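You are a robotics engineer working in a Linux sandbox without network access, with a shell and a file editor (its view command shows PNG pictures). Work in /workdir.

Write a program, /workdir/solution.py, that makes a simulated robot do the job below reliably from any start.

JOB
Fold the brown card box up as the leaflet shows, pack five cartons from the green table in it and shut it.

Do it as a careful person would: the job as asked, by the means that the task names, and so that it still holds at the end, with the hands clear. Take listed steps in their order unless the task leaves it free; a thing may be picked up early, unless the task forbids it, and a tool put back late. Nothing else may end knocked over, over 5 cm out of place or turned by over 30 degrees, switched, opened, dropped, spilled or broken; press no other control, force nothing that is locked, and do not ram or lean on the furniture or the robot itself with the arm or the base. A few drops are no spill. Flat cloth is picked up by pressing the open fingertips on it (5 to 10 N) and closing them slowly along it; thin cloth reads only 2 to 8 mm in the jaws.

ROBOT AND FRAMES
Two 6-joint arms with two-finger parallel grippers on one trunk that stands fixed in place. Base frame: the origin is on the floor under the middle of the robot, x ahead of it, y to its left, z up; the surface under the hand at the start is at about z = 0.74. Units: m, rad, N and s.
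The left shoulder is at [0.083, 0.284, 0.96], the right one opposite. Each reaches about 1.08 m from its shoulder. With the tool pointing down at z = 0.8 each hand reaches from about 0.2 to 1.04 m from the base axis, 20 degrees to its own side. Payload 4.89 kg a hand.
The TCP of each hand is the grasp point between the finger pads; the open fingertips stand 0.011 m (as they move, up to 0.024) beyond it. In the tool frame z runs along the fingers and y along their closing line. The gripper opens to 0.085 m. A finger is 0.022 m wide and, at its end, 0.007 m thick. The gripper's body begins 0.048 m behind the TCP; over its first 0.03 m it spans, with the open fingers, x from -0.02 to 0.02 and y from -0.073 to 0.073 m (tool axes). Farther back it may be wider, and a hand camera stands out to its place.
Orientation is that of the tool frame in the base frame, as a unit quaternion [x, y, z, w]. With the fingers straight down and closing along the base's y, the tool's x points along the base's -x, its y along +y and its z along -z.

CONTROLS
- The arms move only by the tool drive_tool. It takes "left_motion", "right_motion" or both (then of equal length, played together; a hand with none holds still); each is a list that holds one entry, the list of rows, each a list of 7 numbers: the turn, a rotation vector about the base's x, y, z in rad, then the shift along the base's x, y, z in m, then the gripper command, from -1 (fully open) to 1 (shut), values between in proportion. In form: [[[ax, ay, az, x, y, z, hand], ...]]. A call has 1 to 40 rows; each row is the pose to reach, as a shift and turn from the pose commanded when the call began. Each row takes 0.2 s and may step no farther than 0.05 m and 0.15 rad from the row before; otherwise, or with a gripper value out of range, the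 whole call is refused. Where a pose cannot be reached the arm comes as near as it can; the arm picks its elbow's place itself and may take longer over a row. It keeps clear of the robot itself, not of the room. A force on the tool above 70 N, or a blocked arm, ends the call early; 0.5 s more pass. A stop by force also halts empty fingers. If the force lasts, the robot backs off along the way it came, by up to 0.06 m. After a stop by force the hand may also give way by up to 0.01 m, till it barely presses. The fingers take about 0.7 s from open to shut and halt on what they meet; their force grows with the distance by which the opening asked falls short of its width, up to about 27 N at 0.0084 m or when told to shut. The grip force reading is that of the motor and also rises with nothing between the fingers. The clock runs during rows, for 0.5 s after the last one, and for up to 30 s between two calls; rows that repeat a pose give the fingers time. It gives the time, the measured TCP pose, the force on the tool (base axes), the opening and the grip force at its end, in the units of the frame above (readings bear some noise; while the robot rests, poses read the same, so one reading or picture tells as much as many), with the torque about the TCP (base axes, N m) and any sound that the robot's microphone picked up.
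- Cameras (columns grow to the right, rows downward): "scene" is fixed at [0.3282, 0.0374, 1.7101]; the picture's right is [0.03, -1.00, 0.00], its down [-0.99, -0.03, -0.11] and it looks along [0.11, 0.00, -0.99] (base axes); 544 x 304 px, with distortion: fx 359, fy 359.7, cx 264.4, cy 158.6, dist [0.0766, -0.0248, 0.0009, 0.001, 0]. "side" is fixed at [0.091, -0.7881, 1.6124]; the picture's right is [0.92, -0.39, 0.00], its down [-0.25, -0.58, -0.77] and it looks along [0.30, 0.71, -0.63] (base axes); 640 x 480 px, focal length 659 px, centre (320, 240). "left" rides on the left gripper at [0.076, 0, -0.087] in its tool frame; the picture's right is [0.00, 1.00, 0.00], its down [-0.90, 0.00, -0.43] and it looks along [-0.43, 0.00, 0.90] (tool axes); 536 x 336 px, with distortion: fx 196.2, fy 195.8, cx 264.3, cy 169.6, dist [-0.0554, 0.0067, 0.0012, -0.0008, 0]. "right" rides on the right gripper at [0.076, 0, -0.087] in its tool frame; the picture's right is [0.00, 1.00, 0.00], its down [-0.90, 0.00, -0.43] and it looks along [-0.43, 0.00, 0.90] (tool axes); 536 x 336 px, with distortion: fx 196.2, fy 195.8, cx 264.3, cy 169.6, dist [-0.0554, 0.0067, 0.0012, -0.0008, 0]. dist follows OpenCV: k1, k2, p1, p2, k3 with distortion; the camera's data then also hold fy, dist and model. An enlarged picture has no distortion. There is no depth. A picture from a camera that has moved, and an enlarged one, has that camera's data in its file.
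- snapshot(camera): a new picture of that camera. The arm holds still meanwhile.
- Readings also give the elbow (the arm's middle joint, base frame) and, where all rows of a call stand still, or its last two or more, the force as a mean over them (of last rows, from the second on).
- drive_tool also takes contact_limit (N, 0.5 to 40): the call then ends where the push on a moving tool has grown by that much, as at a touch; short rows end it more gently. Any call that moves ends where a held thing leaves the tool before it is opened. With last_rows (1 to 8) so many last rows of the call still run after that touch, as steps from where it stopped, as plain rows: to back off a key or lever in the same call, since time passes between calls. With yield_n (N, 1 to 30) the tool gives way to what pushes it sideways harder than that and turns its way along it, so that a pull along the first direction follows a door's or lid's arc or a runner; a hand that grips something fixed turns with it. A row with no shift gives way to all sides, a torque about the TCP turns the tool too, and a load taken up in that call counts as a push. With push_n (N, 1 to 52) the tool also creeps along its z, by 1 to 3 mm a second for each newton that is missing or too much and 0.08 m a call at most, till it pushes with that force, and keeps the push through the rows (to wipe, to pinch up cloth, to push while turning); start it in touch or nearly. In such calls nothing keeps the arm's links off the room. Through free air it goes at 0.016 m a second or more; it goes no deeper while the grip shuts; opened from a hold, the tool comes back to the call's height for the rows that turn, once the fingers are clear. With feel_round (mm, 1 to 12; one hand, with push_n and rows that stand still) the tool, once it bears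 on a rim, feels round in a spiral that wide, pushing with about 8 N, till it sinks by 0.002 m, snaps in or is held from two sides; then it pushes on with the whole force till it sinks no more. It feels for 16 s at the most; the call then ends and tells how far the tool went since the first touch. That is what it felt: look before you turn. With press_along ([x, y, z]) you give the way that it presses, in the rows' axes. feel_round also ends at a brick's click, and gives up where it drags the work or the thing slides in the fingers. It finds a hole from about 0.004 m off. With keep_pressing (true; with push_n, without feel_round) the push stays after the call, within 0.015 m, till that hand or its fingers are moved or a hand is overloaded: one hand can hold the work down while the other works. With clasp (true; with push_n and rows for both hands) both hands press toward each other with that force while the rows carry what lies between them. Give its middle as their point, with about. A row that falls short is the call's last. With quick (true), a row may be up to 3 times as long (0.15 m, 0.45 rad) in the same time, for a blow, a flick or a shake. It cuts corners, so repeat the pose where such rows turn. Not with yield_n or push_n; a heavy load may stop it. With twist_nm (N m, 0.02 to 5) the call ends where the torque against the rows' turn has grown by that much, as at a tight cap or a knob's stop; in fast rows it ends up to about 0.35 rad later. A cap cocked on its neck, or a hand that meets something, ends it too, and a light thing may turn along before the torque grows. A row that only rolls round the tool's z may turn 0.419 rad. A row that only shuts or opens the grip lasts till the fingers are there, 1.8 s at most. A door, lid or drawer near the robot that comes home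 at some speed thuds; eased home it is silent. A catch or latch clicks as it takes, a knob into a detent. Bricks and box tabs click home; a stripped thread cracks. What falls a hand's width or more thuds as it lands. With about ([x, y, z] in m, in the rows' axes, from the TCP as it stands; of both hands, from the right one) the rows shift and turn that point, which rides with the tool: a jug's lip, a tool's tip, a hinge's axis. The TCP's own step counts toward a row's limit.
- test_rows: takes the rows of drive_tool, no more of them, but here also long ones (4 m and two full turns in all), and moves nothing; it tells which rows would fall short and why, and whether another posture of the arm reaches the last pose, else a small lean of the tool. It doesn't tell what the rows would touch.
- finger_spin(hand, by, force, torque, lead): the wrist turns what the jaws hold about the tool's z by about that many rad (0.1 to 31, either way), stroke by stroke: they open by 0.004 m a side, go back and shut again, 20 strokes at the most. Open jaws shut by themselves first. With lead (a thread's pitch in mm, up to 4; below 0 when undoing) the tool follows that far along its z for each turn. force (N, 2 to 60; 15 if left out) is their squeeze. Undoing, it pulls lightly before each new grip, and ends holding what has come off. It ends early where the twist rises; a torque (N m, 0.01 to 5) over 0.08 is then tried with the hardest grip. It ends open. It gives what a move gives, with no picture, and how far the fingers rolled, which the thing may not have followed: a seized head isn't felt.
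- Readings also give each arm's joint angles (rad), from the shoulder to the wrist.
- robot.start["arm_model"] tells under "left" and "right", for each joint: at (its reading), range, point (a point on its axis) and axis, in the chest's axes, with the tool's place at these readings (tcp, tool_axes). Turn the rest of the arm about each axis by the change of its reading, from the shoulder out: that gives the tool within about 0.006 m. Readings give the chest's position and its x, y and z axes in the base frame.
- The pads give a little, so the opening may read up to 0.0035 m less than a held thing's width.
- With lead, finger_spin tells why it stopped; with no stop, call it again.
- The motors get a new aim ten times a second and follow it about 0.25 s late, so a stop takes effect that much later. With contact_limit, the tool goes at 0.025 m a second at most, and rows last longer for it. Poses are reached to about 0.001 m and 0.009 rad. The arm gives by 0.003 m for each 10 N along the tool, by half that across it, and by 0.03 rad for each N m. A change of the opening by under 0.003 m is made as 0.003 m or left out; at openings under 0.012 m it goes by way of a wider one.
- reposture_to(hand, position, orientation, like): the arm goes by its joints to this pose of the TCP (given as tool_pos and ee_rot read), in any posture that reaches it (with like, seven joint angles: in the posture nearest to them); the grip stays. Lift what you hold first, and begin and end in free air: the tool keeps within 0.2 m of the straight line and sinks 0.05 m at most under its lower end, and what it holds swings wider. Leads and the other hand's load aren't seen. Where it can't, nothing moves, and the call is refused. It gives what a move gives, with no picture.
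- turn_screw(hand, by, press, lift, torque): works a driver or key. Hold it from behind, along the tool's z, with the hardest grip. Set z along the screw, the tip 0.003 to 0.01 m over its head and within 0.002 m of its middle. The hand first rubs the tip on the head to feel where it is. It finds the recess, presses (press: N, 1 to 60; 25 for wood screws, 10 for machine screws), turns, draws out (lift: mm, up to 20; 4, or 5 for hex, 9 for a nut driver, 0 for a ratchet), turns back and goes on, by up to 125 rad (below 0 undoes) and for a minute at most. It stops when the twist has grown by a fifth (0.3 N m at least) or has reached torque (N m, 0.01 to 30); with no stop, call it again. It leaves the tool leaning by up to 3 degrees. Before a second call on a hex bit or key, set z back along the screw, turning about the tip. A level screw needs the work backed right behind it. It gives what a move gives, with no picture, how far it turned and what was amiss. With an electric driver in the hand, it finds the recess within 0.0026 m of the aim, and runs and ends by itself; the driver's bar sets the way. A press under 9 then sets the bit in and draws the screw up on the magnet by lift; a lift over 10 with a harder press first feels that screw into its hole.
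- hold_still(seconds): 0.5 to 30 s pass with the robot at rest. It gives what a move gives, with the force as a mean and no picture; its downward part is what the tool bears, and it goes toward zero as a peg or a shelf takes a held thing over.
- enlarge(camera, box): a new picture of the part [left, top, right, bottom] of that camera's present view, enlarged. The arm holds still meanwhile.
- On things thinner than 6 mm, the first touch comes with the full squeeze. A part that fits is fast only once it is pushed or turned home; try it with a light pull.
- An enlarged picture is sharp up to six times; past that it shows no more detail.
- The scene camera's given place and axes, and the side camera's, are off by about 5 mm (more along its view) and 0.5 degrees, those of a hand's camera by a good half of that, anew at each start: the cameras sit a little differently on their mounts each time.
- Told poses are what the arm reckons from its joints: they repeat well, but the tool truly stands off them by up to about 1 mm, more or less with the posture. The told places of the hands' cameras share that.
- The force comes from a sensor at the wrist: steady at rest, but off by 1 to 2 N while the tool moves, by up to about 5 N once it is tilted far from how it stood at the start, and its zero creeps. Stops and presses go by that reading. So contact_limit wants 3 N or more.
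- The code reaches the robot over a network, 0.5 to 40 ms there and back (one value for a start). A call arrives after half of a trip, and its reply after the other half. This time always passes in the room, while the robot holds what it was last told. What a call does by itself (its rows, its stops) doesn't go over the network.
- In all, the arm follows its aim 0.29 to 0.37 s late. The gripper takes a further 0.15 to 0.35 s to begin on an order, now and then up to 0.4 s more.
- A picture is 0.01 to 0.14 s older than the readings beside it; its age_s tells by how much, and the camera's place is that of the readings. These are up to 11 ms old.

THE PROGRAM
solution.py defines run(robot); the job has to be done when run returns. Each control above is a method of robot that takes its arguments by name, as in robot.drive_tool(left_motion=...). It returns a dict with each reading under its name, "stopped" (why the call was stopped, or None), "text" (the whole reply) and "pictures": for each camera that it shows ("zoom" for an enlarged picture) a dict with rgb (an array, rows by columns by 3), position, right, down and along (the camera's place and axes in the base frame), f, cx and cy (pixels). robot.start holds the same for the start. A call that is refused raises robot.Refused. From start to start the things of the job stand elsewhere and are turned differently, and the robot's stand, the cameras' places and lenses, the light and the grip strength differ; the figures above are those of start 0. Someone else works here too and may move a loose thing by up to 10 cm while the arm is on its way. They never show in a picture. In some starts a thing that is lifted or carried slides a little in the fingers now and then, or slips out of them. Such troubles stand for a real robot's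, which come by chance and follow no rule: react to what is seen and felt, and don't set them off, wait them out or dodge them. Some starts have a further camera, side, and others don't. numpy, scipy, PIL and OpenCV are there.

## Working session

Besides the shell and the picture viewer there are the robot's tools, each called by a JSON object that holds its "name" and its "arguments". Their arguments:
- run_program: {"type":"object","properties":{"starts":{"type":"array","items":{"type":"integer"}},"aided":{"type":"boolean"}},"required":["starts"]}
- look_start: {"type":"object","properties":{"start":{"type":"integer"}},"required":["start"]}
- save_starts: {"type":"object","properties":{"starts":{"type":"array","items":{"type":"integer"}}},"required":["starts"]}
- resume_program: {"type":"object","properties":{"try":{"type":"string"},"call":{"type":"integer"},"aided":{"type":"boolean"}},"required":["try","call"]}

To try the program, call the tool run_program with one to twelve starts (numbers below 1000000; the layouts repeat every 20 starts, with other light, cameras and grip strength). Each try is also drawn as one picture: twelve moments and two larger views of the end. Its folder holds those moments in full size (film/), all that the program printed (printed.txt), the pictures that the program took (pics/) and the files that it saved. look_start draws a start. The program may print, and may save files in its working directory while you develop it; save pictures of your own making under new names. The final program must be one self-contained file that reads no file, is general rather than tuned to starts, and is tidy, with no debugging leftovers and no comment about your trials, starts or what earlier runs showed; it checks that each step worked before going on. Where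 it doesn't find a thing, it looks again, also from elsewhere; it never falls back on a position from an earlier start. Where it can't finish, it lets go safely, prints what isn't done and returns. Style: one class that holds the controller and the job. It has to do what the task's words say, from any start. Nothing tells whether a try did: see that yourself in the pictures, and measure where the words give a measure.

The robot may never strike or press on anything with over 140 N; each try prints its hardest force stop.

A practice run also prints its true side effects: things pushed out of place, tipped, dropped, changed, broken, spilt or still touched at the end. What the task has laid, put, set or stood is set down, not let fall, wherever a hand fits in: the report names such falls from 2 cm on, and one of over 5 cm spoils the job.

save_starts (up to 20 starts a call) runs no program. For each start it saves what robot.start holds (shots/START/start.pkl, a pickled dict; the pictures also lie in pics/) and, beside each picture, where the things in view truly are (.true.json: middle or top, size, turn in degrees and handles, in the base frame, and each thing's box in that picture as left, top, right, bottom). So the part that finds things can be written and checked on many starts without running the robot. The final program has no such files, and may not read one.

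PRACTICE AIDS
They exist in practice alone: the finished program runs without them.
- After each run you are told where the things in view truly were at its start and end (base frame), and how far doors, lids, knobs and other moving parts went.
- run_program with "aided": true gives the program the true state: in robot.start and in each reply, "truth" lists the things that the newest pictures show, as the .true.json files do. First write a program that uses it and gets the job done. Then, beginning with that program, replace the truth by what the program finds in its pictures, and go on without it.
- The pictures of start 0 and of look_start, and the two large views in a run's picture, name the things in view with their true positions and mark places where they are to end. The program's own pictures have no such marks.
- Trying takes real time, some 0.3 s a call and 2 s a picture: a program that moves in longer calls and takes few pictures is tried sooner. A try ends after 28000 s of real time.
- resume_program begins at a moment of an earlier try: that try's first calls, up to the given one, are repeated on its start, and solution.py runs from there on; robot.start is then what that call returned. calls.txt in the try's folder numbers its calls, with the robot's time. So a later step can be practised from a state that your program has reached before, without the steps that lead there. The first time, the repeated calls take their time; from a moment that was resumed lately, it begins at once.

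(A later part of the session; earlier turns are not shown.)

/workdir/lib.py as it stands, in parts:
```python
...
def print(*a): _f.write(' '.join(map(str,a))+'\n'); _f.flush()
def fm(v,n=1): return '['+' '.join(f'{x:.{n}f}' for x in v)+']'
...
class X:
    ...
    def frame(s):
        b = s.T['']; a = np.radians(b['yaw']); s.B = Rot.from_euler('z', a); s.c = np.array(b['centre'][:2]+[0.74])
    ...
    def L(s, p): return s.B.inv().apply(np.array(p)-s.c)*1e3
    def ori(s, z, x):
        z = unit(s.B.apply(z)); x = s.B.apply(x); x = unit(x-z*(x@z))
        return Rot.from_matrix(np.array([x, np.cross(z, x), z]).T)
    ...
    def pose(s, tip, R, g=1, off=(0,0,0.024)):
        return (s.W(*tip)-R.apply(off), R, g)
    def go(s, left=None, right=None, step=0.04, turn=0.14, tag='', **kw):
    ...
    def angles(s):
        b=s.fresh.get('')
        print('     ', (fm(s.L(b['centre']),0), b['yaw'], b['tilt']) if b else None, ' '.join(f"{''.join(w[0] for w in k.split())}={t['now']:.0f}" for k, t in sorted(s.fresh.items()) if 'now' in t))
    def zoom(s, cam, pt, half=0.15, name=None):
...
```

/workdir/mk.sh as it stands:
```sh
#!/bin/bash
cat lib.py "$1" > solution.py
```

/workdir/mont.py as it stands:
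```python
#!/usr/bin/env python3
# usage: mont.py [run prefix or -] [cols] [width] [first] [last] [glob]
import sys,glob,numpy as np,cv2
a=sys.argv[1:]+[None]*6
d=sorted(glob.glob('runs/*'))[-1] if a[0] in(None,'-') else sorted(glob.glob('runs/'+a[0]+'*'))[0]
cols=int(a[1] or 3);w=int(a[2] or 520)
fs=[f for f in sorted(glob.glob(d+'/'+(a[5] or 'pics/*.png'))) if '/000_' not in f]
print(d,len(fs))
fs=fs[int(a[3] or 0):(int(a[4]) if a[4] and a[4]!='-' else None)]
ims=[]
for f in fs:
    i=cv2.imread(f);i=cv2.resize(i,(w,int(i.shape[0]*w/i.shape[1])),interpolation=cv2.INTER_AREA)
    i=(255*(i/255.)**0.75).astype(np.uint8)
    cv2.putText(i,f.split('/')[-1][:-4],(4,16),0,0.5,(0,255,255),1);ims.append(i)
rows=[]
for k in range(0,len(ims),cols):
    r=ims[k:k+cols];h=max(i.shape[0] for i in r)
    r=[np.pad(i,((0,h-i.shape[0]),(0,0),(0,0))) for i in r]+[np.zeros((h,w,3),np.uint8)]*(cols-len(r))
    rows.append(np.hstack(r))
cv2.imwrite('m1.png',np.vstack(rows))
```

{"name": "run_program", "arguments": {"starts": [14], "aided": true}}

```text
start 14: the program ran to its end; ended at 105 s after 42 calls; force stops 0; side effects: post box is still touched; picture: runs/007_start14/film.png
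truly, at the start (base frame, m): brown card box middle [0.545, -0.071, 0.741], turned -86.0 degrees; carton middle [0.485, 0.217, 0.751], turned -31.0 degrees; brown card box inside top [0.546, -0.071, 0.743], turned -86.0 degrees; carton middle [0.656, 0.24, 0.751], turned -30.0 degrees; carton middle [0.602, -0.372, 0.751], turned -33.0 degrees; carton middle [0.624, -0.258, 0.751], turned 27.0 degrees; carton middle [0.653, 0.136, 0.751], turned -16.0 degrees; brown card box left side middle [0.537, 0.047, 0.741], turned to 0.0 degrees (shut 90.0, open 0.0); brown card box left back ear middle [0.613, 0.052, 0.741], turned to 0.0 degrees (shut 90.0, open 0.0); brown card box left front ear middle [0.457, 0.042, 0.741], turned to -0.0 degrees (shut 90.0, open 0.0); brown card box left lid wing middle [0.689, 0.046, 0.741], turned to 0.0 degrees (shut 90.0, open 0.0); brown card box back wall middle [0.622, -0.066, 0.741], turned to -0.0 degrees (shut 90.0, open 0.0); brown card box front wall middle [0.467, -0.076, 0.741], turned to -0.0 degrees (shut 90.0, open 0.0); brown card box right back ear middle [0.629, -0.185, 0.741], turned to 0.0 degrees (shut 90.0, open 0.0); brown card box wall top middle [0.442, -0.078, 0.741], turned to -0.0 degrees (shut 90.0, open 0.0); brown card box right lid wing middle [0.703, -0.169, 0.741], turned to 0.0 degrees (shut 90.0, open 0.0)
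truly, at the end (base frame, m): brown card box middle [0.546, -0.072, 0.741], turned -87.0 degrees; carton middle [0.485, 0.217, 0.751], turned -31.0 degrees; brown card box inside top [0.548, -0.072, 0.743], turned -87.0 degrees; carton middle [0.656, 0.24, 0.751], turned -30.0 degrees; carton middle [0.602, -0.372, 0.751], turned -33.0 degrees; carton middle [0.624, -0.258, 0.751], turned 27.0 degrees; carton middle [0.653, 0.136, 0.751], turned -16.0 degrees; brown card box right side middle [0.553, -0.191, 0.742], turned to 0.1 degrees (shut 90.0, open 0.0); brown card box left side middle [0.539, 0.047, 0.742], turned to 0.0 degrees (shut 90.0, open 0.0); brown card box back wall middle [0.623, -0.068, 0.741], turned to 0.0 degrees (shut 90.0, open 0.0); brown card box front wall middle [0.469, -0.077, 0.741], turned to -0.0 degrees (shut 90.0, open 0.0); brown card box right back ear middle [0.63, -0.186, 0.742], turned to 0.0 degrees (shut 90.0, open 0.0); brown card box right front ear middle [0.473, -0.196, 0.742], turned to -0.0 degrees (shut 90.0, open 0.0); brown card box wall top middle [0.443, -0.078, 0.742], turned to -0.0 degrees (shut 90.0, open 0.0); brown card box left back ear middle [0.615, 0.051, 0.742], turned to 0.0 degrees (shut 90.0, open 0.0); brown card box left front ear middle [0.459, 0.042, 0.742], turned to -0.0 degrees (shut 90.0, open 0.0)
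truly, parts that move: brown card box left side turns from 90 (shut) to 0 (open) degrees: 0 at the start, 0 to 0 on the way, 0 at the end; brown card box left back ear turns from 90 (shut) to 0 (open) degrees: 0 at the start, 0 to 0 on the way, 0 at the end; brown card box left front ear turns from 90 (shut) to 0 (open) degrees: -0 at the start, -0 to -0 on the way, -0 at the end; brown card box left lid wing turns from 90 (shut) to 0 (open) degrees: 0 at the start, 0 to 0 on the way, 0 at the end; brown card box back wall turns from 90 (shut) to 0 (open) degrees: -0 at the start, -0 to -0 on the way, 0 at the end; brown card box front wall turns from 90 (shut) to 0 (open) degrees: -0 at the start, -0 to -0 on the way, -0 at the end; brown card box right back ear turns from 90 (shut) to 0 (open) degrees: 0 at the start, 0 to 0 on the way, 0 at the end; brown card box wall top turns from 90 (shut) to 0 (open) degrees: -0 at the start, -0 to -0 on the way, -0 at the end
```

```bash
cd /workdir; ./lg | sed 's/bw=.*rs=/rs=/'
```

```text
#1 t=3 above |l tip [-30.1 -0.5 80.2] e [-0.0 -0.4 0.2] F [-0.0 -0.1 -0.4] w 0.0 |r tip [158.3 -0.1 80.0] e [0.2 -0.1 0.0] F [0.2 0.3 -0.1] w 0.0
#2 t=4 near |l tip [-29.8 -0.3 9.9] e [0.2 -0.2 -0.1] F [0.2 -0.2 -0.6] w 0.0 |r tip [158.2 0.3 10.3] e [0.2 0.3 0.3] F [0.2 -0.3 -0.4] w 0.0
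#3 t=6 press floor |l tip [-30.2 -0.1 3.1] e [-0.4 -0.1 11.0] F [-3.2 -6.1 24.6] w 0.0 |r F [-0.1 -0.5 -0.1]
#4 t=9 in |l F [-3.5 -5.9 24.5] |r tip [152.9 -0.1 0.4] e [3.8 -0.1 0.4] F [12.8 0.5 0.7] w 0.0
#5 t=12 arc |l F [-3.2 -5.6 24.6] |r tip [137.6 0.4 29.8] e [-0.1 0.3 0.2] F [0.5 0.2 0.0] w 0.0
      ('[0 0 1]', -86.0, 0) rs=0 wt=-0
#7 t=13 away |l F [-3.1 -5.3 24.2] |r tip [160.9 -0.6 32.3] e [-0.2 -0.6 0.3] F [-0.4 0.1 0.0] w 0.0
      ('[0 0 1]', -86.0, 0) rs=0 wt=-0
#9 t=15 to wall |l F [-2.7 -5.4 24.3] |r tip [152.8 -0.1 0.7] e [0.2 -0.1 0.2] F [4.2 -0.4 -0.2] w 0.0
#10 t=18 arc 60 |l F [-2.9 -4.9 24.0] |r tip [131.1 -0.2 33.7] e [-0.1 -0.2 0.3] F [0.1 0.4 -0.3] w 0.0
      ('[0 0 1]', -86.0, 0) rs=1 wt=-0
#12 t=19 back |l F [-3.0 -5.0 24.4] |r tip [150.1 -0.5 9.7] e [-0.1 -0.6 -0.1] F [0.3 0.3 0.5] w 0.0
      ('[0 0 1]', -86.0, 0) rs=1 wt=-0
#14 t=21 to wall |l F [-2.6 -5.0 24.4] |r tip [152.8 -0.4 1.1] e [0.2 -0.5 0.6] F [2.4 0.6 -0.2] w 0.0
#15 t=25 arc 90 |l F [-2.6 -4.3 23.8] |r tip [108.6 0.3 39.5] e [-0.3 0.2 0.1] F [0.5 0.6 -0.1] w 0.0
      ('[1 -0 1]', -86.0, 0) rs=1 wt=-0
#17 t=27 back |l F [-2.7 -4.7 24.3] |r tip [142.8 -0.5 24.2] e [-0.1 -0.6 0.9] F [0.5 0.1 -0.2] w 0.0
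      ('[1 -0 1]', -86.0, 0) rs=1 wt=-0
      ('[1 -0 1]', -86.0, 0) rs=1 wt=-0
#21 t=49 to wall |l F [-2.1 -3.0 24.4] |r tip [153.2 0.1 0.8] e [0.7 0.0 0.3] F [4.3 0.2 0.1] w 0.0
#22 t=54 arc 110 |l F [-2.2 -2.7 24.0] |r tip [95.8 0.3 38.4] e [-0.1 0.2 0.8] F [1.0 0.0 0.3] w 0.0
      ('[1 -0 1]', -86.0, 0) rs=1 wt=-0
#24 t=55 back |l F [-2.5 -2.9 24.7] |r tip [130.8 -0.3 34.1] e [-0.4 -0.3 0.7] F [0.1 -0.0 -0.2] w 0.0
      ('[1 -0 1]', -86.0, 0) rs=1 wt=-0
#26 t=57 to wall |l F [-2.1 -2.8 24.2] |r tip [153.2 -0.1 1.3] e [0.7 -0.1 0.8] F [3.8 0.7 -0.2] w 0.0
#27 t=62 arc 125 |l F [-1.7 -2.5 24.1] |r tip [86.4 -0.4 33.3] e [-0.5 -0.4 -0.0] F [0.6 0.8 -0.2] w 0.0
      ('[1 1 1]', -86.0, 0) rs=1 wt=-0
#29 t=64 back |l F [-2.2 -2.3 24.2] |r tip [120.2 -0.0 37.8] e [-0.3 -0.1 -0.1] F [-0.3 0.3 -0.2] w 0.0
      ('[1 1 1]', -86.0, 0) rs=1 wt=-0
      ('[1 1 1]', -87.0, 0) rs=1 wt=-0
#33 t=86 to wall |l F [-1.3 -1.8 23.6] |r tip [153.5 -0.5 1.0] e [0.9 -0.5 0.5] F [3.3 -0.1 0.7] w 0.0
#34 t=93 arc 140 |l F [-1.1 -2.0 23.8] |r tip [79.0 0.1 27.6] e [-0.3 0.1 0.7] F [-0.2 0.3 -0.3] w 0.0
      ('[1 1 1]', -87.0, 0) rs=0 wt=-0
#36 t=94 back |l F [-1.8 -1.6 23.7] |r tip [109.0 -0.5 40.1] e [0.1 -0.6 0.7] F [0.2 -0.0 0.3] w 0.0
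      ('[1 1 1]', -87.0, 0) rs=0 wt=-0
#38 t=96 to wall |l F [-1.0 -1.8 23.8] |r tip [153.5 -0.4 0.9] e [0.9 -0.4 0.4] F [3.8 0.0 -0.2] w 0.0
#39 t=103 arc 160 |l F [-1.3 -1.9 24.4] |r tip [72.0 -0.1 15.9] e [-0.3 -0.1 0.2] F [0.5 -0.1 0.0] w 0.0
      ('[1 1 1]', -87.0, 0) rs=0 wt=-0
#41 t=104 back |l F [-1.5 -1.4 23.8] |r tip [95.5 -0.7 37.4] e [-0.3 -0.8 -0.2] F [0.1 0.3 -0.2] w 0.0
      ('[1 1 1]', -87.0, 0) rs=0 wt=-0
```

```bash
cd /workdir
cat > e5.py <<'EOF'
def run(robot):
    s = X(robot); s.frame()
    t=np.radians(20)
    RL = s.ori([np.sin(t),0,-np.cos(t)], [0,-1,0])
    s.go(left=s.pose((-50,0,80),RL), tag='above')
    s.go(left=s.pose((-50,0,10),RL), tag='near')
    s.go(left=s.pose((-50,0,-8),RL), step=0.003, tag='press floor')
    def trial(R,g,off,z,squeeze,top=14):
        s.go(right=[s.pose((148,0,12),R,g,off)], tag='above')
        s.go(right=[s.pose((146,0,z),R,g,off)]*2+[s.pose((141.8-squeeze,0,z),R,g,off)], step=0.003, tag='in')
        w=[]
        for a in np.radians(np.linspace(0,top,6)[1:]):
            r=45.3-squeeze
            w.append(s.pose((96.5+r*np.cos(a)+(1.4-z)*np.sin(a),0,1.4+r*np.sin(a)-(1.4-z)*np.cos(a)),R,g,off))
        s.go(right=w, tag=f'arc')
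        p=s.L(np.array(s.last['right_tool_pos'])+Rot.from_quat(s.last['right_ee_rot']).apply(off))
        s.zoom('side',(130,0,10),0.06); a=s.T['right side']['now']
        robot.hold_still(seconds=3); s.zoom('side',(130,0,10),0.06); 
        print('RES z',z,'sq',squeeze,'point',fm(p),'angle',a,s.T['right side']['now'],'card bottom z',round(1.4+45*np.sin(np.radians(a))-1.4,1))
        s.go(right=s.pose((150,0,p[2]+2),R,g,off), tag='away')
    for t in (4,15):
        print('RES pad',t)
        t=np.radians(t)
        RR = s.ori([-np.sin(t),0,-np.cos(t)],[0,-1,0]); off=(0,0.0425,0.011)
        s.go(right=s.pose((150,0,60),RR,-1,off))
        for z,sq in ((1.8,5),(1.0,5),(0,5),(0,3),(-1.5,5)):
            trial(RR,-1,off,z+4.3*np.sin(t),sq)
EOF
./mk.sh e5.py
```

```text
(no output)
```

{"name": "run_program", "arguments": {"starts": [14], "aided": true}}

```text
start 14: the program ran to its end; ended at 102 s after 75 calls; force stops 0; side effects: post box is still touched; picture: runs/008_start14/film.png
truly, at the start (base frame, m): brown card box middle [0.545, -0.071, 0.741], turned -86.0 degrees; carton middle [0.485, 0.217, 0.751], turned -31.0 degrees; brown card box inside top [0.546, -0.071, 0.743], turned -86.0 degrees; carton middle [0.656, 0.24, 0.751], turned -30.0 degrees; carton middle [0.602, -0.372, 0.751], turned -33.0 degrees; carton middle [0.624, -0.258, 0.751], turned 27.0 degrees; carton middle [0.653, 0.136, 0.751], turned -16.0 degrees; brown card box left side middle [0.537, 0.047, 0.741], turned to 0.0 degrees (shut 90.0, open 0.0); brown card box left back ear middle [0.613, 0.052, 0.741], turned to 0.0 degrees (shut 90.0, open 0.0); brown card box left front ear middle [0.457, 0.042, 0.741], turned to -0.0 degrees (shut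 90.0, open 0.0); brown card box left lid wing middle [0.689, 0.046, 0.741], turned to 0.0 degrees (shut 90.0, open 0.0); brown card box back wall middle [0.622, -0.066, 0.741], turned to -0.0 degrees (shut 90.0, open 0.0); brown card box front wall middle [0.467, -0.076, 0.741], turned to -0.0 degrees (shut 90.0, open 0.0); brown card box right back ear middle [0.629, -0.185, 0.741], turned to 0.0 degrees (shut 90.0, open 0.0); brown card box wall top middle [0.442, -0.078, 0.741], turned to -0.0 degrees (shut 90.0, open 0.0); brown card box right lid wing middle [0.703, -0.169, 0.741], turned to 0.0 degrees (shut 90.0, open 0.0)
truly, at the end (base frame, m): brown card box middle [0.546, -0.072, 0.741], turned -86.0 degrees; carton middle [0.485, 0.217, 0.751], turned -31.0 degrees; brown card box inside top [0.548, -0.072, 0.743], turned -86.0 degrees; carton middle [0.656, 0.24, 0.751], turned -30.0 degrees; carton middle [0.602, -0.372, 0.751], turned -33.0 degrees; carton middle [0.624, -0.258, 0.751], turned 27.0 degrees; carton middle [0.653, 0.136, 0.751], turned -16.0 degrees; brown card box left side middle [0.539, 0.047, 0.741], turned to 0.0 degrees (shut 90.0, open 0.0); brown card box right side middle [0.554, -0.191, 0.742], turned to 0.0 degrees (shut 90.0, open 0.0); brown card box front wall middle [0.469, -0.077, 0.742], turned to -0.0 degrees (shut 90.0, open 0.0); brown card box back wall middle [0.623, -0.067, 0.741], turned to 0.0 degrees (shut 90.0, open 0.0); brown card box left back ear middle [0.615, 0.051, 0.741], turned to 0.0 degrees (shut 90.0, open 0.0); brown card box left front ear middle [0.459, 0.042, 0.742], turned to -0.0 degrees (shut 90.0, open 0.0); brown card box right back ear middle [0.63, -0.186, 0.741], turned to 0.0 degrees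 (shut 90.0, open 0.0); brown card box right front ear middle [0.474, -0.196, 0.742], turned to -0.0 degrees (shut 90.0, open 0.0); brown card box wall top middle [0.443, -0.079, 0.742], turned to -0.0 degrees (shut 90.0, open 0.0)
truly, parts that move: brown card box left side turns from 90 (shut) to 0 (open) degrees: 0 at the start, 0 to 0 on the way, 0 at the end; brown card box left back ear turns from 90 (shut) to 0 (open) degrees: 0 at the start, 0 to 0 on the way, 0 at the end; brown card box left front ear turns from 90 (shut) to 0 (open) degrees: -0 at the start, -0 to -0 on the way, -0 at the end; brown card box left lid wing turns from 90 (shut) to 0 (open) degrees: 0 at the start, 0 to 0 on the way, 0 at the end; brown card box back wall turns from 90 (shut) to 0 (open) degrees: -0 at the start, -0 to -0 on the way, 0 at the end; brown card box front wall turns from 90 (shut) to 0 (open) degrees: -0 at the start, -0 to -0 on the way, -0 at the end; brown card box right back ear turns from 90 (shut) to 0 (open) degrees: 0 at the start, 0 to 0 on the way, 0 at the end; brown card box wall top turns from 90 (shut) to 0 (open) degrees: -0 at the start, -0 to -0 on the way, -0 at the end
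```

```bash
cd /workdir; ./lg | grep -E "RES|in |arc|Error" | sed 's/|l F \[[^]]*\] //'
```

```text
RES pad 4
#6 t=11 in |r tip [180.5 0.1 -10.8] e [1.9 0.1 3.1] F [5.2 0.6 8.0] w 85.5
#7 t=12 arc |r tip [176.5 -0.4 -3.5] e [-0.4 -0.3 0.6] F [0.7 -0.0 -0.1] w 85.1
RES z 2.099952837099739 sq 5 point [135.0 -0.4 12.4] angle 0.0 0.0 card bottom z 0.0
#12 t=20 in |r tip [180.3 0.0 -11.1] e [1.6 0.0 3.6] F [4.9 -0.2 7.5] w 85.5
#13 t=22 arc |r tip [177.4 -0.3 -4.4] e [0.3 -0.3 0.4] F [0.4 0.3 -0.2] w 85.1
RES z 1.2999528370997389 sq 5 point [135.9 -0.3 11.5] angle 0.0 0.0 card bottom z 0.0
#18 t=29 in |r tip [181.0 0.3 -11.1] e [2.2 0.3 4.6] F [6.4 0.2 9.7] w 85.5
#19 t=31 arc |r tip [177.6 -0.1 -5.6] e [0.3 -0.1 0.2] F [0.3 0.9 -0.2] w 85.1
RES z 0.2999528370997388 sq 5 point [136.2 -0.1 10.3] angle 0.0 0.0 card bottom z 0.0
#24 t=38 in |r tip [182.9 0.3 -11.2] e [2.1 0.3 4.5] F [6.2 -0.6 10.2] w 85.5
#25 t=40 arc |r tip [179.4 -0.1 -4.6] e [0.1 -0.0 0.7] F [0.9 -0.1 0.1] w 85.1
RES z 0.2999528370997388 sq 3 point [137.9 -0.1 11.3] angle 0.0 0.0 card bottom z 0.0
#30 t=48 in |r tip [181.4 0.8 -11.5] e [2.5 0.8 5.7] F [7.6 1.5 12.5] w 85.5
#31 t=50 arc |r tip [177.5 0.2 -7.0] e [-0.2 0.2 0.3] F [0.7 0.8 0.3] w 85.1
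RES z -1.2000471629002611 sq 5 point [136.0 0.2 8.9] angle 0.0 0.0 card bottom z 0.0
RES pad 15
#37 t=59 in |r tip [184.6 2.3 -6.8] e [8.5 2.1 14.3] F [22.9 -4.3 37.7] w 86.6
#38 t=61 arc |r tip [177.0 2.1 -5.2] e [3.3 2.0 6.0] F [11.4 1.5 16.9] w 86.6
RES z 2.9129218939408394 sq 5 point [138.6 1.9 17.1] angle 0.0 0.0 card bottom z 0.0
#43 t=68 in |r tip [184.7 1.4 -6.5] e [8.6 1.2 15.3] F [21.0 -7.0 38.9] w 86.6
#44 t=70 arc |r tip [177.7 2.1 -5.0] e [3.8 2.0 6.9] F [12.2 0.1 18.6] w 86.6
RES z 2.112921893940839 sq 5 point [139.2 2.1 17.2] angle 0.0 0.0 card bottom z 0.0
#49 t=78 in |r tip [184.8 1.4 -7.0] e [8.6 1.3 15.9] F [22.5 -9.9 41.1] w 86.6
#50 t=79 arc |r tip [178.9 2.1 -5.3] e [4.6 2.1 7.6] F [13.1 -2.1 20.7] w 86.6
RES z 1.1129218939408392 sq 5 point [140.3 2.1 16.8] angle 0.0 0.0 card bottom z 0.0
#55 t=87 in |r tip [185.4 1.3 -6.8] e [7.3 1.1 16.0] F [19.1 -10.2 40.6] w 86.6
#56 t=88 arc |r tip [179.7 1.9 -5.2] e [3.6 1.8 7.2] F [11.5 -0.4 18.7] w 86.6
RES z 1.1129218939408392 sq 3 point [141.2 1.9 16.9] angle 0.0 0.0 card bottom z 0.0
#61 t=96 in |r tip [185.1 1.1 -7.2] e [8.8 1.0 17.2] F [22.4 -10.5 44.6] w 86.6
#62 t=98 arc |r tip [179.9 2.3 -5.6] e [5.1 2.2 8.8] F [14.0 -1.8 23.6] w 86.6
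RES z -0.3870781060591608 sq 5 point [141.1 2.4 16.2] angle 0.0 0.0 card bottom z 0.0
```

```bash
cd /workdir; sed -i 's/off=(0,0.0425,0.011)/off=(0,-0.0425,0.011)/' e5.py; ./mk.sh e5.py
```

```text
(no output)
```

{"name": "run_program", "arguments": {"starts": [14], "aided": true}}

```text
start 14: the program ran to its end; ended at 102 s after 75 calls; force stops 0; side effects: post box is still touched; picture: runs/009_start14/film.png
truly, at the start (base frame, m): brown card box middle [0.545, -0.071, 0.741], turned -86.0 degrees; carton middle [0.485, 0.217, 0.751], turned -31.0 degrees; brown card box inside top [0.546, -0.071, 0.743], turned -86.0 degrees; carton middle [0.656, 0.24, 0.751], turned -30.0 degrees; carton middle [0.602, -0.372, 0.751], turned -33.0 degrees; carton middle [0.624, -0.258, 0.751], turned 27.0 degrees; carton middle [0.653, 0.136, 0.751], turned -16.0 degrees; brown card box left side middle [0.537, 0.047, 0.741], turned to 0.0 degrees (shut 90.0, open 0.0); brown card box left back ear middle [0.613, 0.052, 0.741], turned to 0.0 degrees (shut 90.0, open 0.0); brown card box left front ear middle [0.457, 0.042, 0.741], turned to -0.0 degrees (shut 90.0, open 0.0); brown card box left lid wing middle [0.689, 0.046, 0.741], turned to 0.0 degrees (shut 90.0, open 0.0); brown card box back wall middle [0.622, -0.066, 0.741], turned to -0.0 degrees (shut 90.0, open 0.0); brown card box front wall middle [0.467, -0.076, 0.741], turned to -0.0 degrees (shut 90.0, open 0.0); brown card box right back ear middle [0.629, -0.185, 0.741], turned to 0.0 degrees (shut 90.0, open 0.0); brown card box wall top middle [0.442, -0.078, 0.741], turned to -0.0 degrees (shut 90.0, open 0.0); brown card box right lid wing middle [0.703, -0.169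, 0.741], turned to 0.0 degrees (shut 90.0, open 0.0)
truly, at the end (base frame, m): brown card box middle [0.546, -0.071, 0.741], turned -87.0 degrees; carton middle [0.485, 0.217, 0.751], turned -31.0 degrees; brown card box inside top [0.548, -0.071, 0.743], turned -87.0 degrees; carton middle [0.656, 0.24, 0.751], turned -30.0 degrees; carton middle [0.602, -0.372, 0.751], turned -33.0 degrees; carton middle [0.624, -0.258, 0.751], turned 27.0 degrees; carton middle [0.653, 0.136, 0.751], turned -16.0 degrees; brown card box right side middle [0.553, -0.19, 0.742], turned to 0.0 degrees (shut 90.0, open 0.0); brown card box left side middle [0.539, 0.048, 0.742], turned to 0.0 degrees (shut 90.0, open 0.0); brown card box right back ear middle [0.63, -0.185, 0.742], turned to 0.0 degrees (shut 90.0, open 0.0); brown card box right front ear middle [0.474, -0.195, 0.742], turned to 0.0 degrees (shut 90.0, open 0.0); brown card box front wall middle [0.469, -0.076, 0.742], turned to 0.0 degrees (shut 90.0, open 0.0); brown card box back wall middle [0.623, -0.067, 0.741], turned to 0.0 degrees (shut 90.0, open 0.0); brown card box left back ear middle [0.615, 0.052, 0.742], turned to 0.0 degrees (shut 90.0, open 0.0); brown card box left front ear middle [0.459, 0.043, 0.742], turned to -0.0 degrees (shut 90.0, open 0.0); brown card box wall top middle [0.443, -0.078, 0.742], turned to -0.0 degrees (shut 90.0, open 0.0)
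truly, parts that move: brown card box left side turns from 90 (shut) to 0 (open) degrees: 0 at the start, 0 to 0 on the way, 0 at the end; brown card box left back ear turns from 90 (shut) to 0 (open) degrees: 0 at the start, 0 to 0 on the way, 0 at the end; brown card box left front ear turns from 90 (shut) to 0 (open) degrees: -0 at the start, -0 to -0 on the way, -0 at the end; brown card box left lid wing turns from 90 (shut) to 0 (open) degrees: 0 at the start, 0 to 0 on the way, 0 at the end; brown card box back wall turns from 90 (shut) to 0 (open) degrees: -0 at the start, -0 to -0 on the way, 0 at the end; brown card box front wall turns from 90 (shut) to 0 (open) degrees: -0 at the start, -0 to -0 on the way, 0 at the end; brown card box right back ear turns from 90 (shut) to 0 (open) degrees: 0 at the start, 0 to 0 on the way, 0 at the end; brown card box wall top turns from 90 (shut) to 0 (open) degrees: -0 at the start, -0 to -0 on the way, -0 at the end
```

```bash
cd /workdir; ./lg | grep -E "RES|in |arc|Error" | sed 's/|l F \[[^]]*\] //; s/r tip \[[^]]*\] //'
```

```text
RES pad 4
#6 t=11 in |e [0.3 -0.3 0.8] F [0.7 -0.2 0.0] w 85.1
#7 t=13 arc |e [0.2 -0.2 0.3] F [0.4 0.3 -0.3] w 85.1
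RES z 2.099952837099739 sq 5 point [135.7 -0.1 12.2] angle -0.0 -0.0 card bottom z 0.0
#12 t=20 in |e [0.5 -0.2 1.2] F [1.3 0.0 2.4] w 85.1
#13 t=22 arc |e [0.0 0.0 0.7] F [0.5 0.4 -0.5] w 85.1
RES z 1.2999528370997389 sq 5 point [135.7 0.1 11.8] angle -0.0 -0.0 card bottom z 0.0
#18 t=30 in |e [0.9 0.1 1.9] F [3.6 -0.1 4.0] w 85.1
#19 t=31 arc |e [-0.5 -0.1 0.6] F [-0.0 -0.1 -0.5] w 85.1
RES z 0.2999528370997388 sq 5 point [135.4 -0.1 10.7] angle -0.0 -0.0 card bottom z 0.0
#24 t=39 in |e [0.6 0.3 2.0] F [2.5 1.0 3.2] w 85.1
#25 t=40 arc |e [0.2 0.1 0.4] F [-0.2 -0.1 -0.8] w 85.1
RES z 0.2999528370997388 sq 3 point [138.0 0.1 11.0] angle -0.0 -0.0 card bottom z 0.0
#30 t=48 in |e [4.3 -0.0 0.7] F [13.3 1.1 -0.1] w 85.5
#31 t=50 arc |e [3.5 -0.0 0.2] F [11.9 1.7 0.0] w 85.5
RES z -1.2000471629002611 sq 5 point [139.9 -0.1 9.3] angle 12.0 12.1 card bottom z 9.4
RES pad 15
#37 t=58 in |e [-0.5 0.1 0.8] F [1.4 0.1 0.7] w 85.1
#38 t=60 arc |e [-0.6 0.7 0.9] F [1.0 0.8 0.3] w 85.1
RES z 2.9129218939408394 sq 5 point [134.7 0.6 13.5] angle -0.0 -0.0 card bottom z 0.0
#43 t=68 in |e [0.2 0.5 1.4] F [2.4 1.0 2.3] w 85.1
#44 t=69 arc |e [-0.1 0.4 0.2] F [1.2 0.9 -0.5] w 85.1
RES z 2.112921893940839 sq 5 point [135.4 0.4 12.2] angle -0.0 -0.0 card bottom z 0.0
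#49 t=77 in |e [0.3 0.8 2.1] F [2.9 0.7 2.6] w 85.1
#50 t=79 arc |e [-0.1 0.4 0.9] F [0.3 1.3 -0.1] w 85.1
RES z 1.1129218939408392 sq 5 point [135.6 0.3 11.8] angle -0.0 -0.0 card bottom z 0.0
#55 t=86 in |e [-0.4 0.5 1.9] F [2.4 0.7 2.2] w 85.1
#56 t=88 arc |e [-0.5 0.2 0.1] F [1.0 0.9 0.2] w 85.1
RES z 1.1129218939408392 sq 3 point [137.2 0.1 11.5] angle -0.0 -0.0 card bottom z 0.0
#61 t=96 in |e [3.6 0.3 0.6] F [11.4 1.3 1.3] w 85.5
#62 t=97 arc |e [3.0 0.3 0.5] F [10.8 1.6 -0.9] w 85.5
RES z -0.3870781060591608 sq 5 point [139.3 0.1 10.3] angle 12.1 12.2 card bottom z 9.4
```

```bash
cd /workdir
cat > e4.py <<'EOF'
def run(robot):
    s = X(robot); s.frame()
    t=np.radians(20)
    RL = s.ori([np.sin(t),0,-np.cos(t)], [0,-1,0])
    t=np.radians(6)
    R = s.ori([-np.sin(t),0,-np.cos(t)],[0,-1,0]); off=(0,-0.0425,0.011); g=-1
    s.go(left=s.pose((-65,0,80),RL), right=s.pose((148,0,80),R,g,off), tag='above')
    s.go(left=s.pose((-65,0,10),RL), right=s.pose((148,0,8),R,g,off), tag='near')
    s.go(left=s.pose((-65,0,-8),RL), step=0.003, tag='press floor')
    P=lambda r,a,h: s.pose((96.5+r*np.cos(np.radians(a))+h*np.sin(np.radians(a)),0,1.4+r*np.sin(np.radians(a))-h*np.cos(np.radians(a))),R,g,off)
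    s.go(right=[s.pose((148,0,-2.5),R,g,off)], step=0.003, tag='down')
    s.go(right=[s.pose((137,0,-2.5),R,g,off)], step=0.003, tag='in')
    s.go(right=[P(40.5,a,2.2) for a in range(0,43,3)], tag='arc')
    s.zoom('side',(130,0,10),0.1); s.angles()
    s.go(right=s.pose((150,0,32),R,g,off), tag='away')
    s.zoom('side',(130,0,10),0.1); s.angles()
    if s.T['right side']['now']<8: return
    for top in (60,90,110,125,140,160):
        a0=s.T['right side']['now']
        def Q(a):
            if a>=90: return P(38,a,1.4)
            a=np.radians(a); return s.pose((96.5+45*np.cos(a)+1.4*np.sin(a),0,max(0.5,1.4+45*np.sin(a)-7)),R,g,off)
        q=Q(a0); 
        s.go(right=[(q[0]+s.B.apply([0.008,0,0.0]),R,g),q], tag='to wall')
        r=s.go(right=[Q(a) for a in np.linspace(a0,top,int((top-a0)/5)+2)], tag=f'arc {top}')
        s.zoom('side',(110,0,20),0.1); s.angles()
        s.go(right=[Q(a) for a in np.linspace(top,max(top-50,20),5)], tag='back')
        s.zoom('side',(110,0,20),0.1); s.angles()
        if top in (90,125):
            robot.hold_still(seconds=20); s.n+=1;  s.zoom('side',(110,0,20),0.1); s.angles()
EOF
./mk.sh e4.py
```

```text
(no output)
```

{"name": "run_program", "arguments": {"starts": [14], "aided": true}}

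```text
start 14: the program ran to its end; ended at 91 s after 43 calls; force stops 0; side effects: post box is still touched; post box right side is still touched; picture: runs/010_start14/film.png
truly, at the start (base frame, m): brown card box middle [0.545, -0.071, 0.741], turned -86.0 degrees; carton middle [0.485, 0.217, 0.751], turned -31.0 degrees; brown card box inside top [0.546, -0.071, 0.743], turned -86.0 degrees; carton middle [0.656, 0.24, 0.751], turned -30.0 degrees; carton middle [0.602, -0.372, 0.751], turned -33.0 degrees; carton middle [0.624, -0.258, 0.751], turned 27.0 degrees; carton middle [0.653, 0.136, 0.751], turned -16.0 degrees; brown card box left side middle [0.537, 0.047, 0.741], turned to 0.0 degrees (shut 90.0, open 0.0); brown card box left back ear middle [0.613, 0.052, 0.741], turned to 0.0 degrees (shut 90.0, open 0.0); brown card box left front ear middle [0.457, 0.042, 0.741], turned to -0.0 degrees (shut 90.0, open 0.0); brown card box left lid wing middle [0.689, 0.046, 0.741], turned to 0.0 degrees (shut 90.0, open 0.0); brown card box back wall middle [0.622, -0.066, 0.741], turned to -0.0 degrees (shut 90.0, open 0.0); brown card box front wall middle [0.467, -0.076, 0.741], turned to -0.0 degrees (shut 90.0, open 0.0); brown card box right back ear middle [0.629, -0.185, 0.741], turned to 0.0 degrees (shut 90.0, open 0.0); brown card box wall top middle [0.442, -0.078, 0.741], turned to -0.0 degrees (shut 90.0, open 0.0); brown card box right lid wing middle [0.703, -0.169, 0.741], turned to 0.0 degrees (shut 90.0, open 0.0)
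truly, at the end (base frame, m): brown card box middle [0.546, -0.071, 0.741], turned -86.0 degrees; carton middle [0.485, 0.217, 0.751], turned -31.0 degrees; brown card box inside top [0.548, -0.071, 0.743], turned -86.0 degrees; carton middle [0.656, 0.24, 0.751], turned -30.0 degrees; carton middle [0.602, -0.372, 0.751], turned -33.0 degrees; carton middle [0.624, -0.258, 0.751], turned 27.0 degrees; carton middle [0.653, 0.136, 0.751], turned -16.0 degrees; brown card box left side middle [0.539, 0.048, 0.741], turned to 0.0 degrees (shut 90.0, open 0.0); brown card box right side middle [0.552, -0.16, 0.763], turned to 109.4 degrees (shut 90.0, open 0.0); brown card box left back ear middle [0.615, 0.052, 0.742], turned to 0.0 degrees (shut 90.0, open 0.0); brown card box left front ear middle [0.459, 0.042, 0.742], turned to -0.0 degrees (shut 90.0, open 0.0); brown card box right back ear middle [0.628, -0.159, 0.764], turned to -9.4 degrees (shut 90.0, open 0.0); brown card box right front ear middle [0.473, -0.17, 0.764], turned to -9.3 degrees (shut 90.0, open 0.0); brown card box front wall middle [0.469, -0.076, 0.742], turned to -0.0 degrees (shut 90.0, open 0.0); brown card box back wall middle [0.623, -0.067, 0.741], turned to 0.0 degrees (shut 90.0, open 0.0); brown card box wall top middle [0.443, -0.078, 0.742], turned to -0.0 degrees (shut 90.0, open 0.0)
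truly, parts that move: brown card box left side turns from 90 (shut) to 0 (open) degrees: 0 at the start, 0 to 0 on the way, 0 at the end; brown card box left back ear turns from 90 (shut) to 0 (open) degrees: 0 at the start, 0 to 0 on the way, 0 at the end; brown card box left front ear turns from 90 (shut) to 0 (open) degrees: -0 at the start, -0 to -0 on the way, -0 at the end; brown card box left lid wing turns from 90 (shut) to 0 (open) degrees: 0 at the start, 0 to 0 on the way, 0 at the end; brown card box back wall turns from 90 (shut) to 0 (open) degrees: -0 at the start, -0 to -0 on the way, 0 at the end; brown card box front wall turns from 90 (shut) to 0 (open) degrees: -0 at the start, -0 to -0 on the way, -0 at the end; brown card box right back ear turns from 90 (shut) to 0 (open) degrees: 0 at the start, -21.9 to 0 on the way, -9.4 at the end; brown card box wall top turns from 90 (shut) to 0 (open) degrees: -0 at the start, -0 to -0 on the way, -0 at the end
```

```bash
cd /workdir; ./lg | grep -v "to wall" | sed 's/bw=.*rs=/rs=/; s/|l F \[[^]]*\] //; s/r tip \[[^]]*\] //'
```

```text
#1 t=2 above |l tip [-64.2 -0.2 80.1] e [0.8 -0.1 0.1] F [-0.0 -0.3 -0.5] w 0.0 |e [-0.6 -0.0 0.1] F [0.5 0.4 0.5] w 85.1
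#2 t=4 near |l tip [-64.3 -0.3 10.9] e [0.7 -0.1 0.9] F [0.4 -0.5 -0.4] w 0.0 |e [-0.2 0.4 0.2] F [1.1 0.4 0.5] w 85.1
#3 t=5 press floor |l tip [-64.7 -0.1 3.1] e [0.1 -0.1 11.0] F [-2.5 -6.7 25.7] w 0.0 |r F [0.5 1.1 0.4]
#4 t=7 down |e [-0.4 -0.0 2.4] F [1.0 -0.1 4.1] w 85.5
#5 t=8 in |e [3.9 0.1 1.9] F [11.0 -0.2 5.1] w 85.5
#6 t=12 arc |e [2.4 0.4 1.1] F [7.6 1.2 1.6] w 85.5
      ('[0 0 1]', -86.0, 0) rs=39 wt=-0
#8 t=13 away |e [-0.4 -0.3 0.7] F [0.6 -0.2 -0.4] w 85.1
      ('[0 0 1]', -86.0, 0) rs=14 wt=-0
#11 t=16 arc 60 |e [1.0 -0.2 1.3] F [5.2 1.1 1.9] w 85.5
      ('[0 0 1]', -86.0, 0) rs=58 wt=-0
#13 t=18 back |e [-0.3 0.2 0.5] F [0.7 0.2 -0.4] w 85.1
      ('[0 0 1]', -86.0, 0) rs=26 wt=-0
#16 t=23 arc 90 |e [0.2 -0.3 0.9] F [3.2 1.2 1.0] w 85.1
      ('[0 0 1]', -86.0, 0) rs=90 wt=-0
#18 t=24 back |e [0.0 -0.3 0.3] F [0.1 0.2 -0.2] w 85.1
      ('[0 0 1]', -86.0, 0) rs=44 wt=-0
      ('[1 1 1]', -86.0, 0) rs=44 wt=-0
#23 t=50 arc 110 |e [-0.2 -0.1 0.6] F [2.7 2.0 0.8] w 85.1
      ('[1 1 1]', -86.0, 0) rs=109 wt=-0
#25 t=51 back |e [-0.0 -0.1 0.0] F [0.6 0.1 -0.5] w 85.1
      ('[1 1 1]', -86.0, 0) rs=60 wt=-0
#28 t=56 arc 125 |e [0.5 -0.2 1.2] F [1.4 1.5 2.2] w 85.1
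      ('[1 1 1]', -86.0, 0) rs=122 wt=-0
#30 t=57 back |e [0.1 -0.7 0.6] F [0.8 0.1 -0.1] w 85.1
      ('[1 1 1]', -86.0, 0) rs=75 wt=-0
      ('[1 1 1]', -86.0, 0) rs=75 wt=-0
#35 t=83 arc 140 |e [1.6 0.4 2.2] F [8.0 -0.7 3.1] w 85.1
      ('[1 1 1]', -86.0, 0) rs=135 wt=-0
#37 t=84 back |e [-0.4 -0.0 0.8] F [0.4 0.6 -0.3] w 85.1
      ('[1 1 1]', -86.0, 0) rs=91 wt=-0
#40 t=89 arc 160 |e [4.9 0.5 7.1] F [19.7 -3.5 17.6] w 85.9
      ('[0 1 1]', -86.0, 0) rs=145 wt=-0
#42 t=91 back |e [0.1 -0.5 0.1] F [1.3 -0.1 -0.8] w 85.1
      ('[0 1 1]', -86.0, 0) rs=109 wt=-0
```

```bash
cd /workdir; sed -n 22,43p runs/010*/calls.txt | tr '\n' ';'; cat > e6.py <<'EOF'
def run(robot):
    s = X(robot); s.frame()
    t=np.radians(6)
    R = s.ori([-np.sin(t),0,-np.cos(t)],[0,-1,0]); off=(0,-0.0425,0.011); g=-1
    P=lambda r,a,h: s.pose((96.5+r*np.cos(np.radians(a))+h*np.sin(np.radians(a)),0,1.4+r*np.sin(np.radians(a))-h*np.cos(np.radians(a))),R,g,off)
    def Q(a):
        if a>=90: return P(38,a,1.4)
        a=np.radians(a); return s.pose((96.5+45*np.cos(a)+1.4*np.sin(a),0,max(0.5,1.4+45*np.sin(a)-7)),R,g,off)
    s.go(right=[Q(a) for a in (90,70,50,30)], tag='back')
    s.zoom('side',(110,0,20),0.1); s.angles()
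    for top,hold in ((110,10),(125,0),(140,0),(140,10),(155,0)):
        r=s.go(right=[Q(a) for a in np.linspace(40,top,int((top-40)/6)+2)], tag=f'arc {top}')
        if hold: robot.hold_still(seconds=hold)
        s.zoom('side',(110,0,20),0.1); s.angles()
        s.go(right=[Q(a) for a in np.linspace(top,30,8)], tag='back')
        s.zoom('side',(110,0,20),0.1); s.angles()
    robot.hold_still(seconds=30);s.zoom('side',(110,0,20),0.1); s.angles()
EOF
./mk.sh e6.py
```

```text
22 45.8 s drive_tool;23 49.5 s drive_tool;24 49.5 s enlarge;25 51.1 s drive_tool;26 51.1 s enlarge;27 52.1 s drive_tool;28 55.8 s drive_tool;29 55.8 s enlarge;30 57.4 s drive_tool;31 57.5 s enlarge;32 78.0 s hold_still;33 78.0 s enlarge;34 79.0 s drive_tool;35 82.7 s drive_tool;36 82.7 s enlarge;37 84.3 s drive_tool;38 84.3 s enlarge;39 85.3 s drive_tool;40 89.0 s drive_tool;41 89.0 s enlarge;42 90.6 s drive_tool;43 90.6 s enlarge;
```

{"name": "resume_program", "arguments": {"try": "010_start14", "call": 23, "aided": true}}

```text
start 14: the program ran to its end; ended at 134 s after 27 calls; force stops 0; side effects: post box is still touched; picture: runs/011_start14/film.png
truly, at the start (base frame, m): brown card box middle [0.545, -0.071, 0.741], turned -86.0 degrees; carton middle [0.485, 0.217, 0.751], turned -31.0 degrees; brown card box inside top [0.546, -0.071, 0.743], turned -86.0 degrees; carton middle [0.656, 0.24, 0.751], turned -30.0 degrees; carton middle [0.602, -0.372, 0.751], turned -33.0 degrees; carton middle [0.624, -0.258, 0.751], turned 27.0 degrees; carton middle [0.653, 0.136, 0.751], turned -16.0 degrees; brown card box left side middle [0.537, 0.047, 0.741], turned to 0.0 degrees (shut 90.0, open 0.0); brown card box left back ear middle [0.613, 0.052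, 0.741], turned to 0.0 degrees (shut 90.0, open 0.0); brown card box left front ear middle [0.457, 0.042, 0.741], turned to -0.0 degrees (shut 90.0, open 0.0); brown card box left lid wing middle [0.689, 0.046, 0.741], turned to 0.0 degrees (shut 90.0, open 0.0); brown card box back wall middle [0.622, -0.066, 0.741], turned to -0.0 degrees (shut 90.0, open 0.0); brown card box front wall middle [0.467, -0.076, 0.741], turned to -0.0 degrees (shut 90.0, open 0.0); brown card box right back ear middle [0.629, -0.185, 0.741], turned to 0.0 degrees (shut 90.0, open 0.0); brown card box wall top middle [0.442, -0.078, 0.741], turned to -0.0 degrees (shut 90.0, open 0.0); brown card box right lid wing middle [0.703, -0.169, 0.741], turned to 0.0 degrees (shut 90.0, open 0.0)
truly, at the end (base frame, m): brown card box middle [0.546, -0.072, 0.741], turned -86.0 degrees; carton middle [0.485, 0.217, 0.751], turned -31.0 degrees; brown card box inside top [0.548, -0.072, 0.743], turned -86.0 degrees; carton middle [0.656, 0.24, 0.751], turned -30.0 degrees; carton middle [0.602, -0.372, 0.751], turned -33.0 degrees; carton middle [0.624, -0.258, 0.751], turned 27.0 degrees; carton middle [0.653, 0.136, 0.751], turned -16.0 degrees; brown card box right side middle [0.552, -0.171, 0.764], turned to 82.2 degrees (shut 90.0, open 0.0); brown card box left side middle [0.539, 0.047, 0.742], turned to 0.0 degrees (shut 90.0, open 0.0); brown card box right back ear middle [0.629, -0.168, 0.763], turned to -4.8 degrees (shut 90.0, open 0.0); brown card box right front ear middle [0.473, -0.178, 0.763], turned to -4.8 degrees (shut 90.0, open 0.0); brown card box left back ear middle [0.615, 0.052, 0.742], turned to 0.0 degrees (shut 90.0, open 0.0); brown card box left front ear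 middle [0.459, 0.042, 0.742], turned to -0.0 degrees (shut 90.0, open 0.0); brown card box front wall middle [0.469, -0.076, 0.742], turned to -0.0 degrees (shut 90.0, open 0.0); brown card box back wall middle [0.623, -0.067, 0.741], turned to 0.0 degrees (shut 90.0, open 0.0); brown card box wall top middle [0.443, -0.078, 0.742], turned to -0.0 degrees (shut 90.0, open 0.0)
truly, parts that move: brown card box left side turns from 90 (shut) to 0 (open) degrees: 0 at the start, 0 to 0 on the way, 0 at the end; brown card box left back ear turns from 90 (shut) to 0 (open) degrees: 0 at the start, 0 to 0 on the way, 0 at the end; brown card box left front ear turns from 90 (shut) to 0 (open) degrees: -0 at the start, -0 to -0 on the way, -0 at the end; brown card box left lid wing turns from 90 (shut) to 0 (open) degrees: 0 at the start, 0 to 0 on the way, 0 at the end; brown card box back wall turns from 90 (shut) to 0 (open) degrees: -0 at the start, -0 to -0 on the way, 0 at the end; brown card box front wall turns from 90 (shut) to 0 (open) degrees: -0 at the start, -0 to -0 on the way, -0 at the end; brown card box right back ear turns from 90 (shut) to 0 (open) degrees: 0 at the start, -15.4 to 0 on the way, -4.8 at the end; brown card box wall top turns from 90 (shut) to 0 (open) degrees: -0 at the start, -0 to -0 on the way, -0 at the end
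```

```bash
cd /workdir; ./lg | grep -v "back" | sed 's/bw=.*rbe=/rbe=/; s/r tip \[[^]]*\] //'
```

```text
      ('[0 0 1]', -86.0, 0) rbe=0 rfe=0 rs=53 wt=-0
#4 t=54 arc 110 |l F [-1.4 -3.4 25.0] |e [0.8 -0.0 0.0] F [3.4 2.2 1.9] w 85.1
      ('[0 0 1]', -86.0, 0) rbe=0 rfe=0 rs=107 wt=-0
      ('[0 0 1]', -87.0, 0) rbe=0 rfe=0 rs=62 wt=-0
#8 t=71 arc 125 |l F [-1.1 -2.6 24.4] |e [-0.1 0.1 -0.0] F [1.9 -0.5 2.0] w 85.1
      ('[0 0 1]', -87.0, 0) rbe=0 rfe=0 rs=123 wt=-0
      ('[0 0 1]', -87.0, 0) rbe=0 rfe=0 rs=66 wt=-0
#12 t=77 arc 140 |l F [-1.5 -2.7 24.4] |e [1.1 0.6 1.1] F [5.1 0.4 3.4] w 85.1
      ('[0 0 1]', -87.0, 0) rbe=-1 rfe=-1 rs=135 wt=-0
      ('[0 0 1]', -87.0, 0) rbe=-1 rfe=-1 rs=71 wt=-0
#16 t=84 arc 140 |l F [-1.6 -2.3 24.5] |e [0.9 0.0 1.1] F [6.2 0.4 2.4] w 85.1
      ('[0 0 1]', -86.0, 0) rbe=-2 rfe=-2 rs=136 wt=-0
      ('[0 0 1]', -86.0, 0) rbe=-1 rfe=-1 rs=80 wt=-0
#20 t=101 arc 155 |l F [-4.0 -1.5 23.2] |e [3.7 0.5 5.2] F [14.4 -2.5 13.3] w 85.5
      ('[0 0 1]', -86.0, 0) rbe=-15 rfe=-15 rs=143 wt=-0
      ('[-1 0 1]', -86.0, 0) rbe=-5 rfe=-5 rs=82 wt=-0
      ('[0 0 1]', -86.0, 0) rbe=-5 rfe=-5 rs=82 wt=-0
```

```bash
cd /workdir
cat > e7.py <<'EOF'
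def run(robot):
    s = X(robot); s.frame()
    t=np.radians(6)
    R = s.ori([-np.sin(t),0,-np.cos(t)],[0,-1,0]); off=(0,-0.0425,0.011); g=-1
    P=lambda r,a,h: s.pose((96.5+r*np.cos(np.radians(a))+h*np.sin(np.radians(a)),0,1.4+r*np.sin(np.radians(a))-h*np.cos(np.radians(a))),R,g,off)
    def Q(a):
        if a>=90: return P(38,a,1.4)
        a=np.radians(a); return s.pose((96.5+45*np.cos(a)+1.4*np.sin(a),0,max(0.5,1.4+45*np.sin(a)-7)),R,g,off)
    for top,hold in ((135,3),(135,6),(135,20),(135,30),(135,60)):
        r=s.go(right=[Q(a) for a in np.linspace(100,top,5)], tag=f'arc {top}')
        for k in range(int(np.ceil(hold/30))): robot.hold_still(seconds=min(hold,30))
        s.zoom('side',(110,0,20),0.1); s.angles()
        s.go(right=[Q(a) for a in np.linspace(top,55,6)], tag='back')
        s.zoom('side',(110,0,20),0.1); s.angles()
    robot.hold_still(seconds=30);s.zoom('side',(110,0,20),0.1); s.angles()
EOF
./mk.sh e7.py
```

```text
(no output)
```

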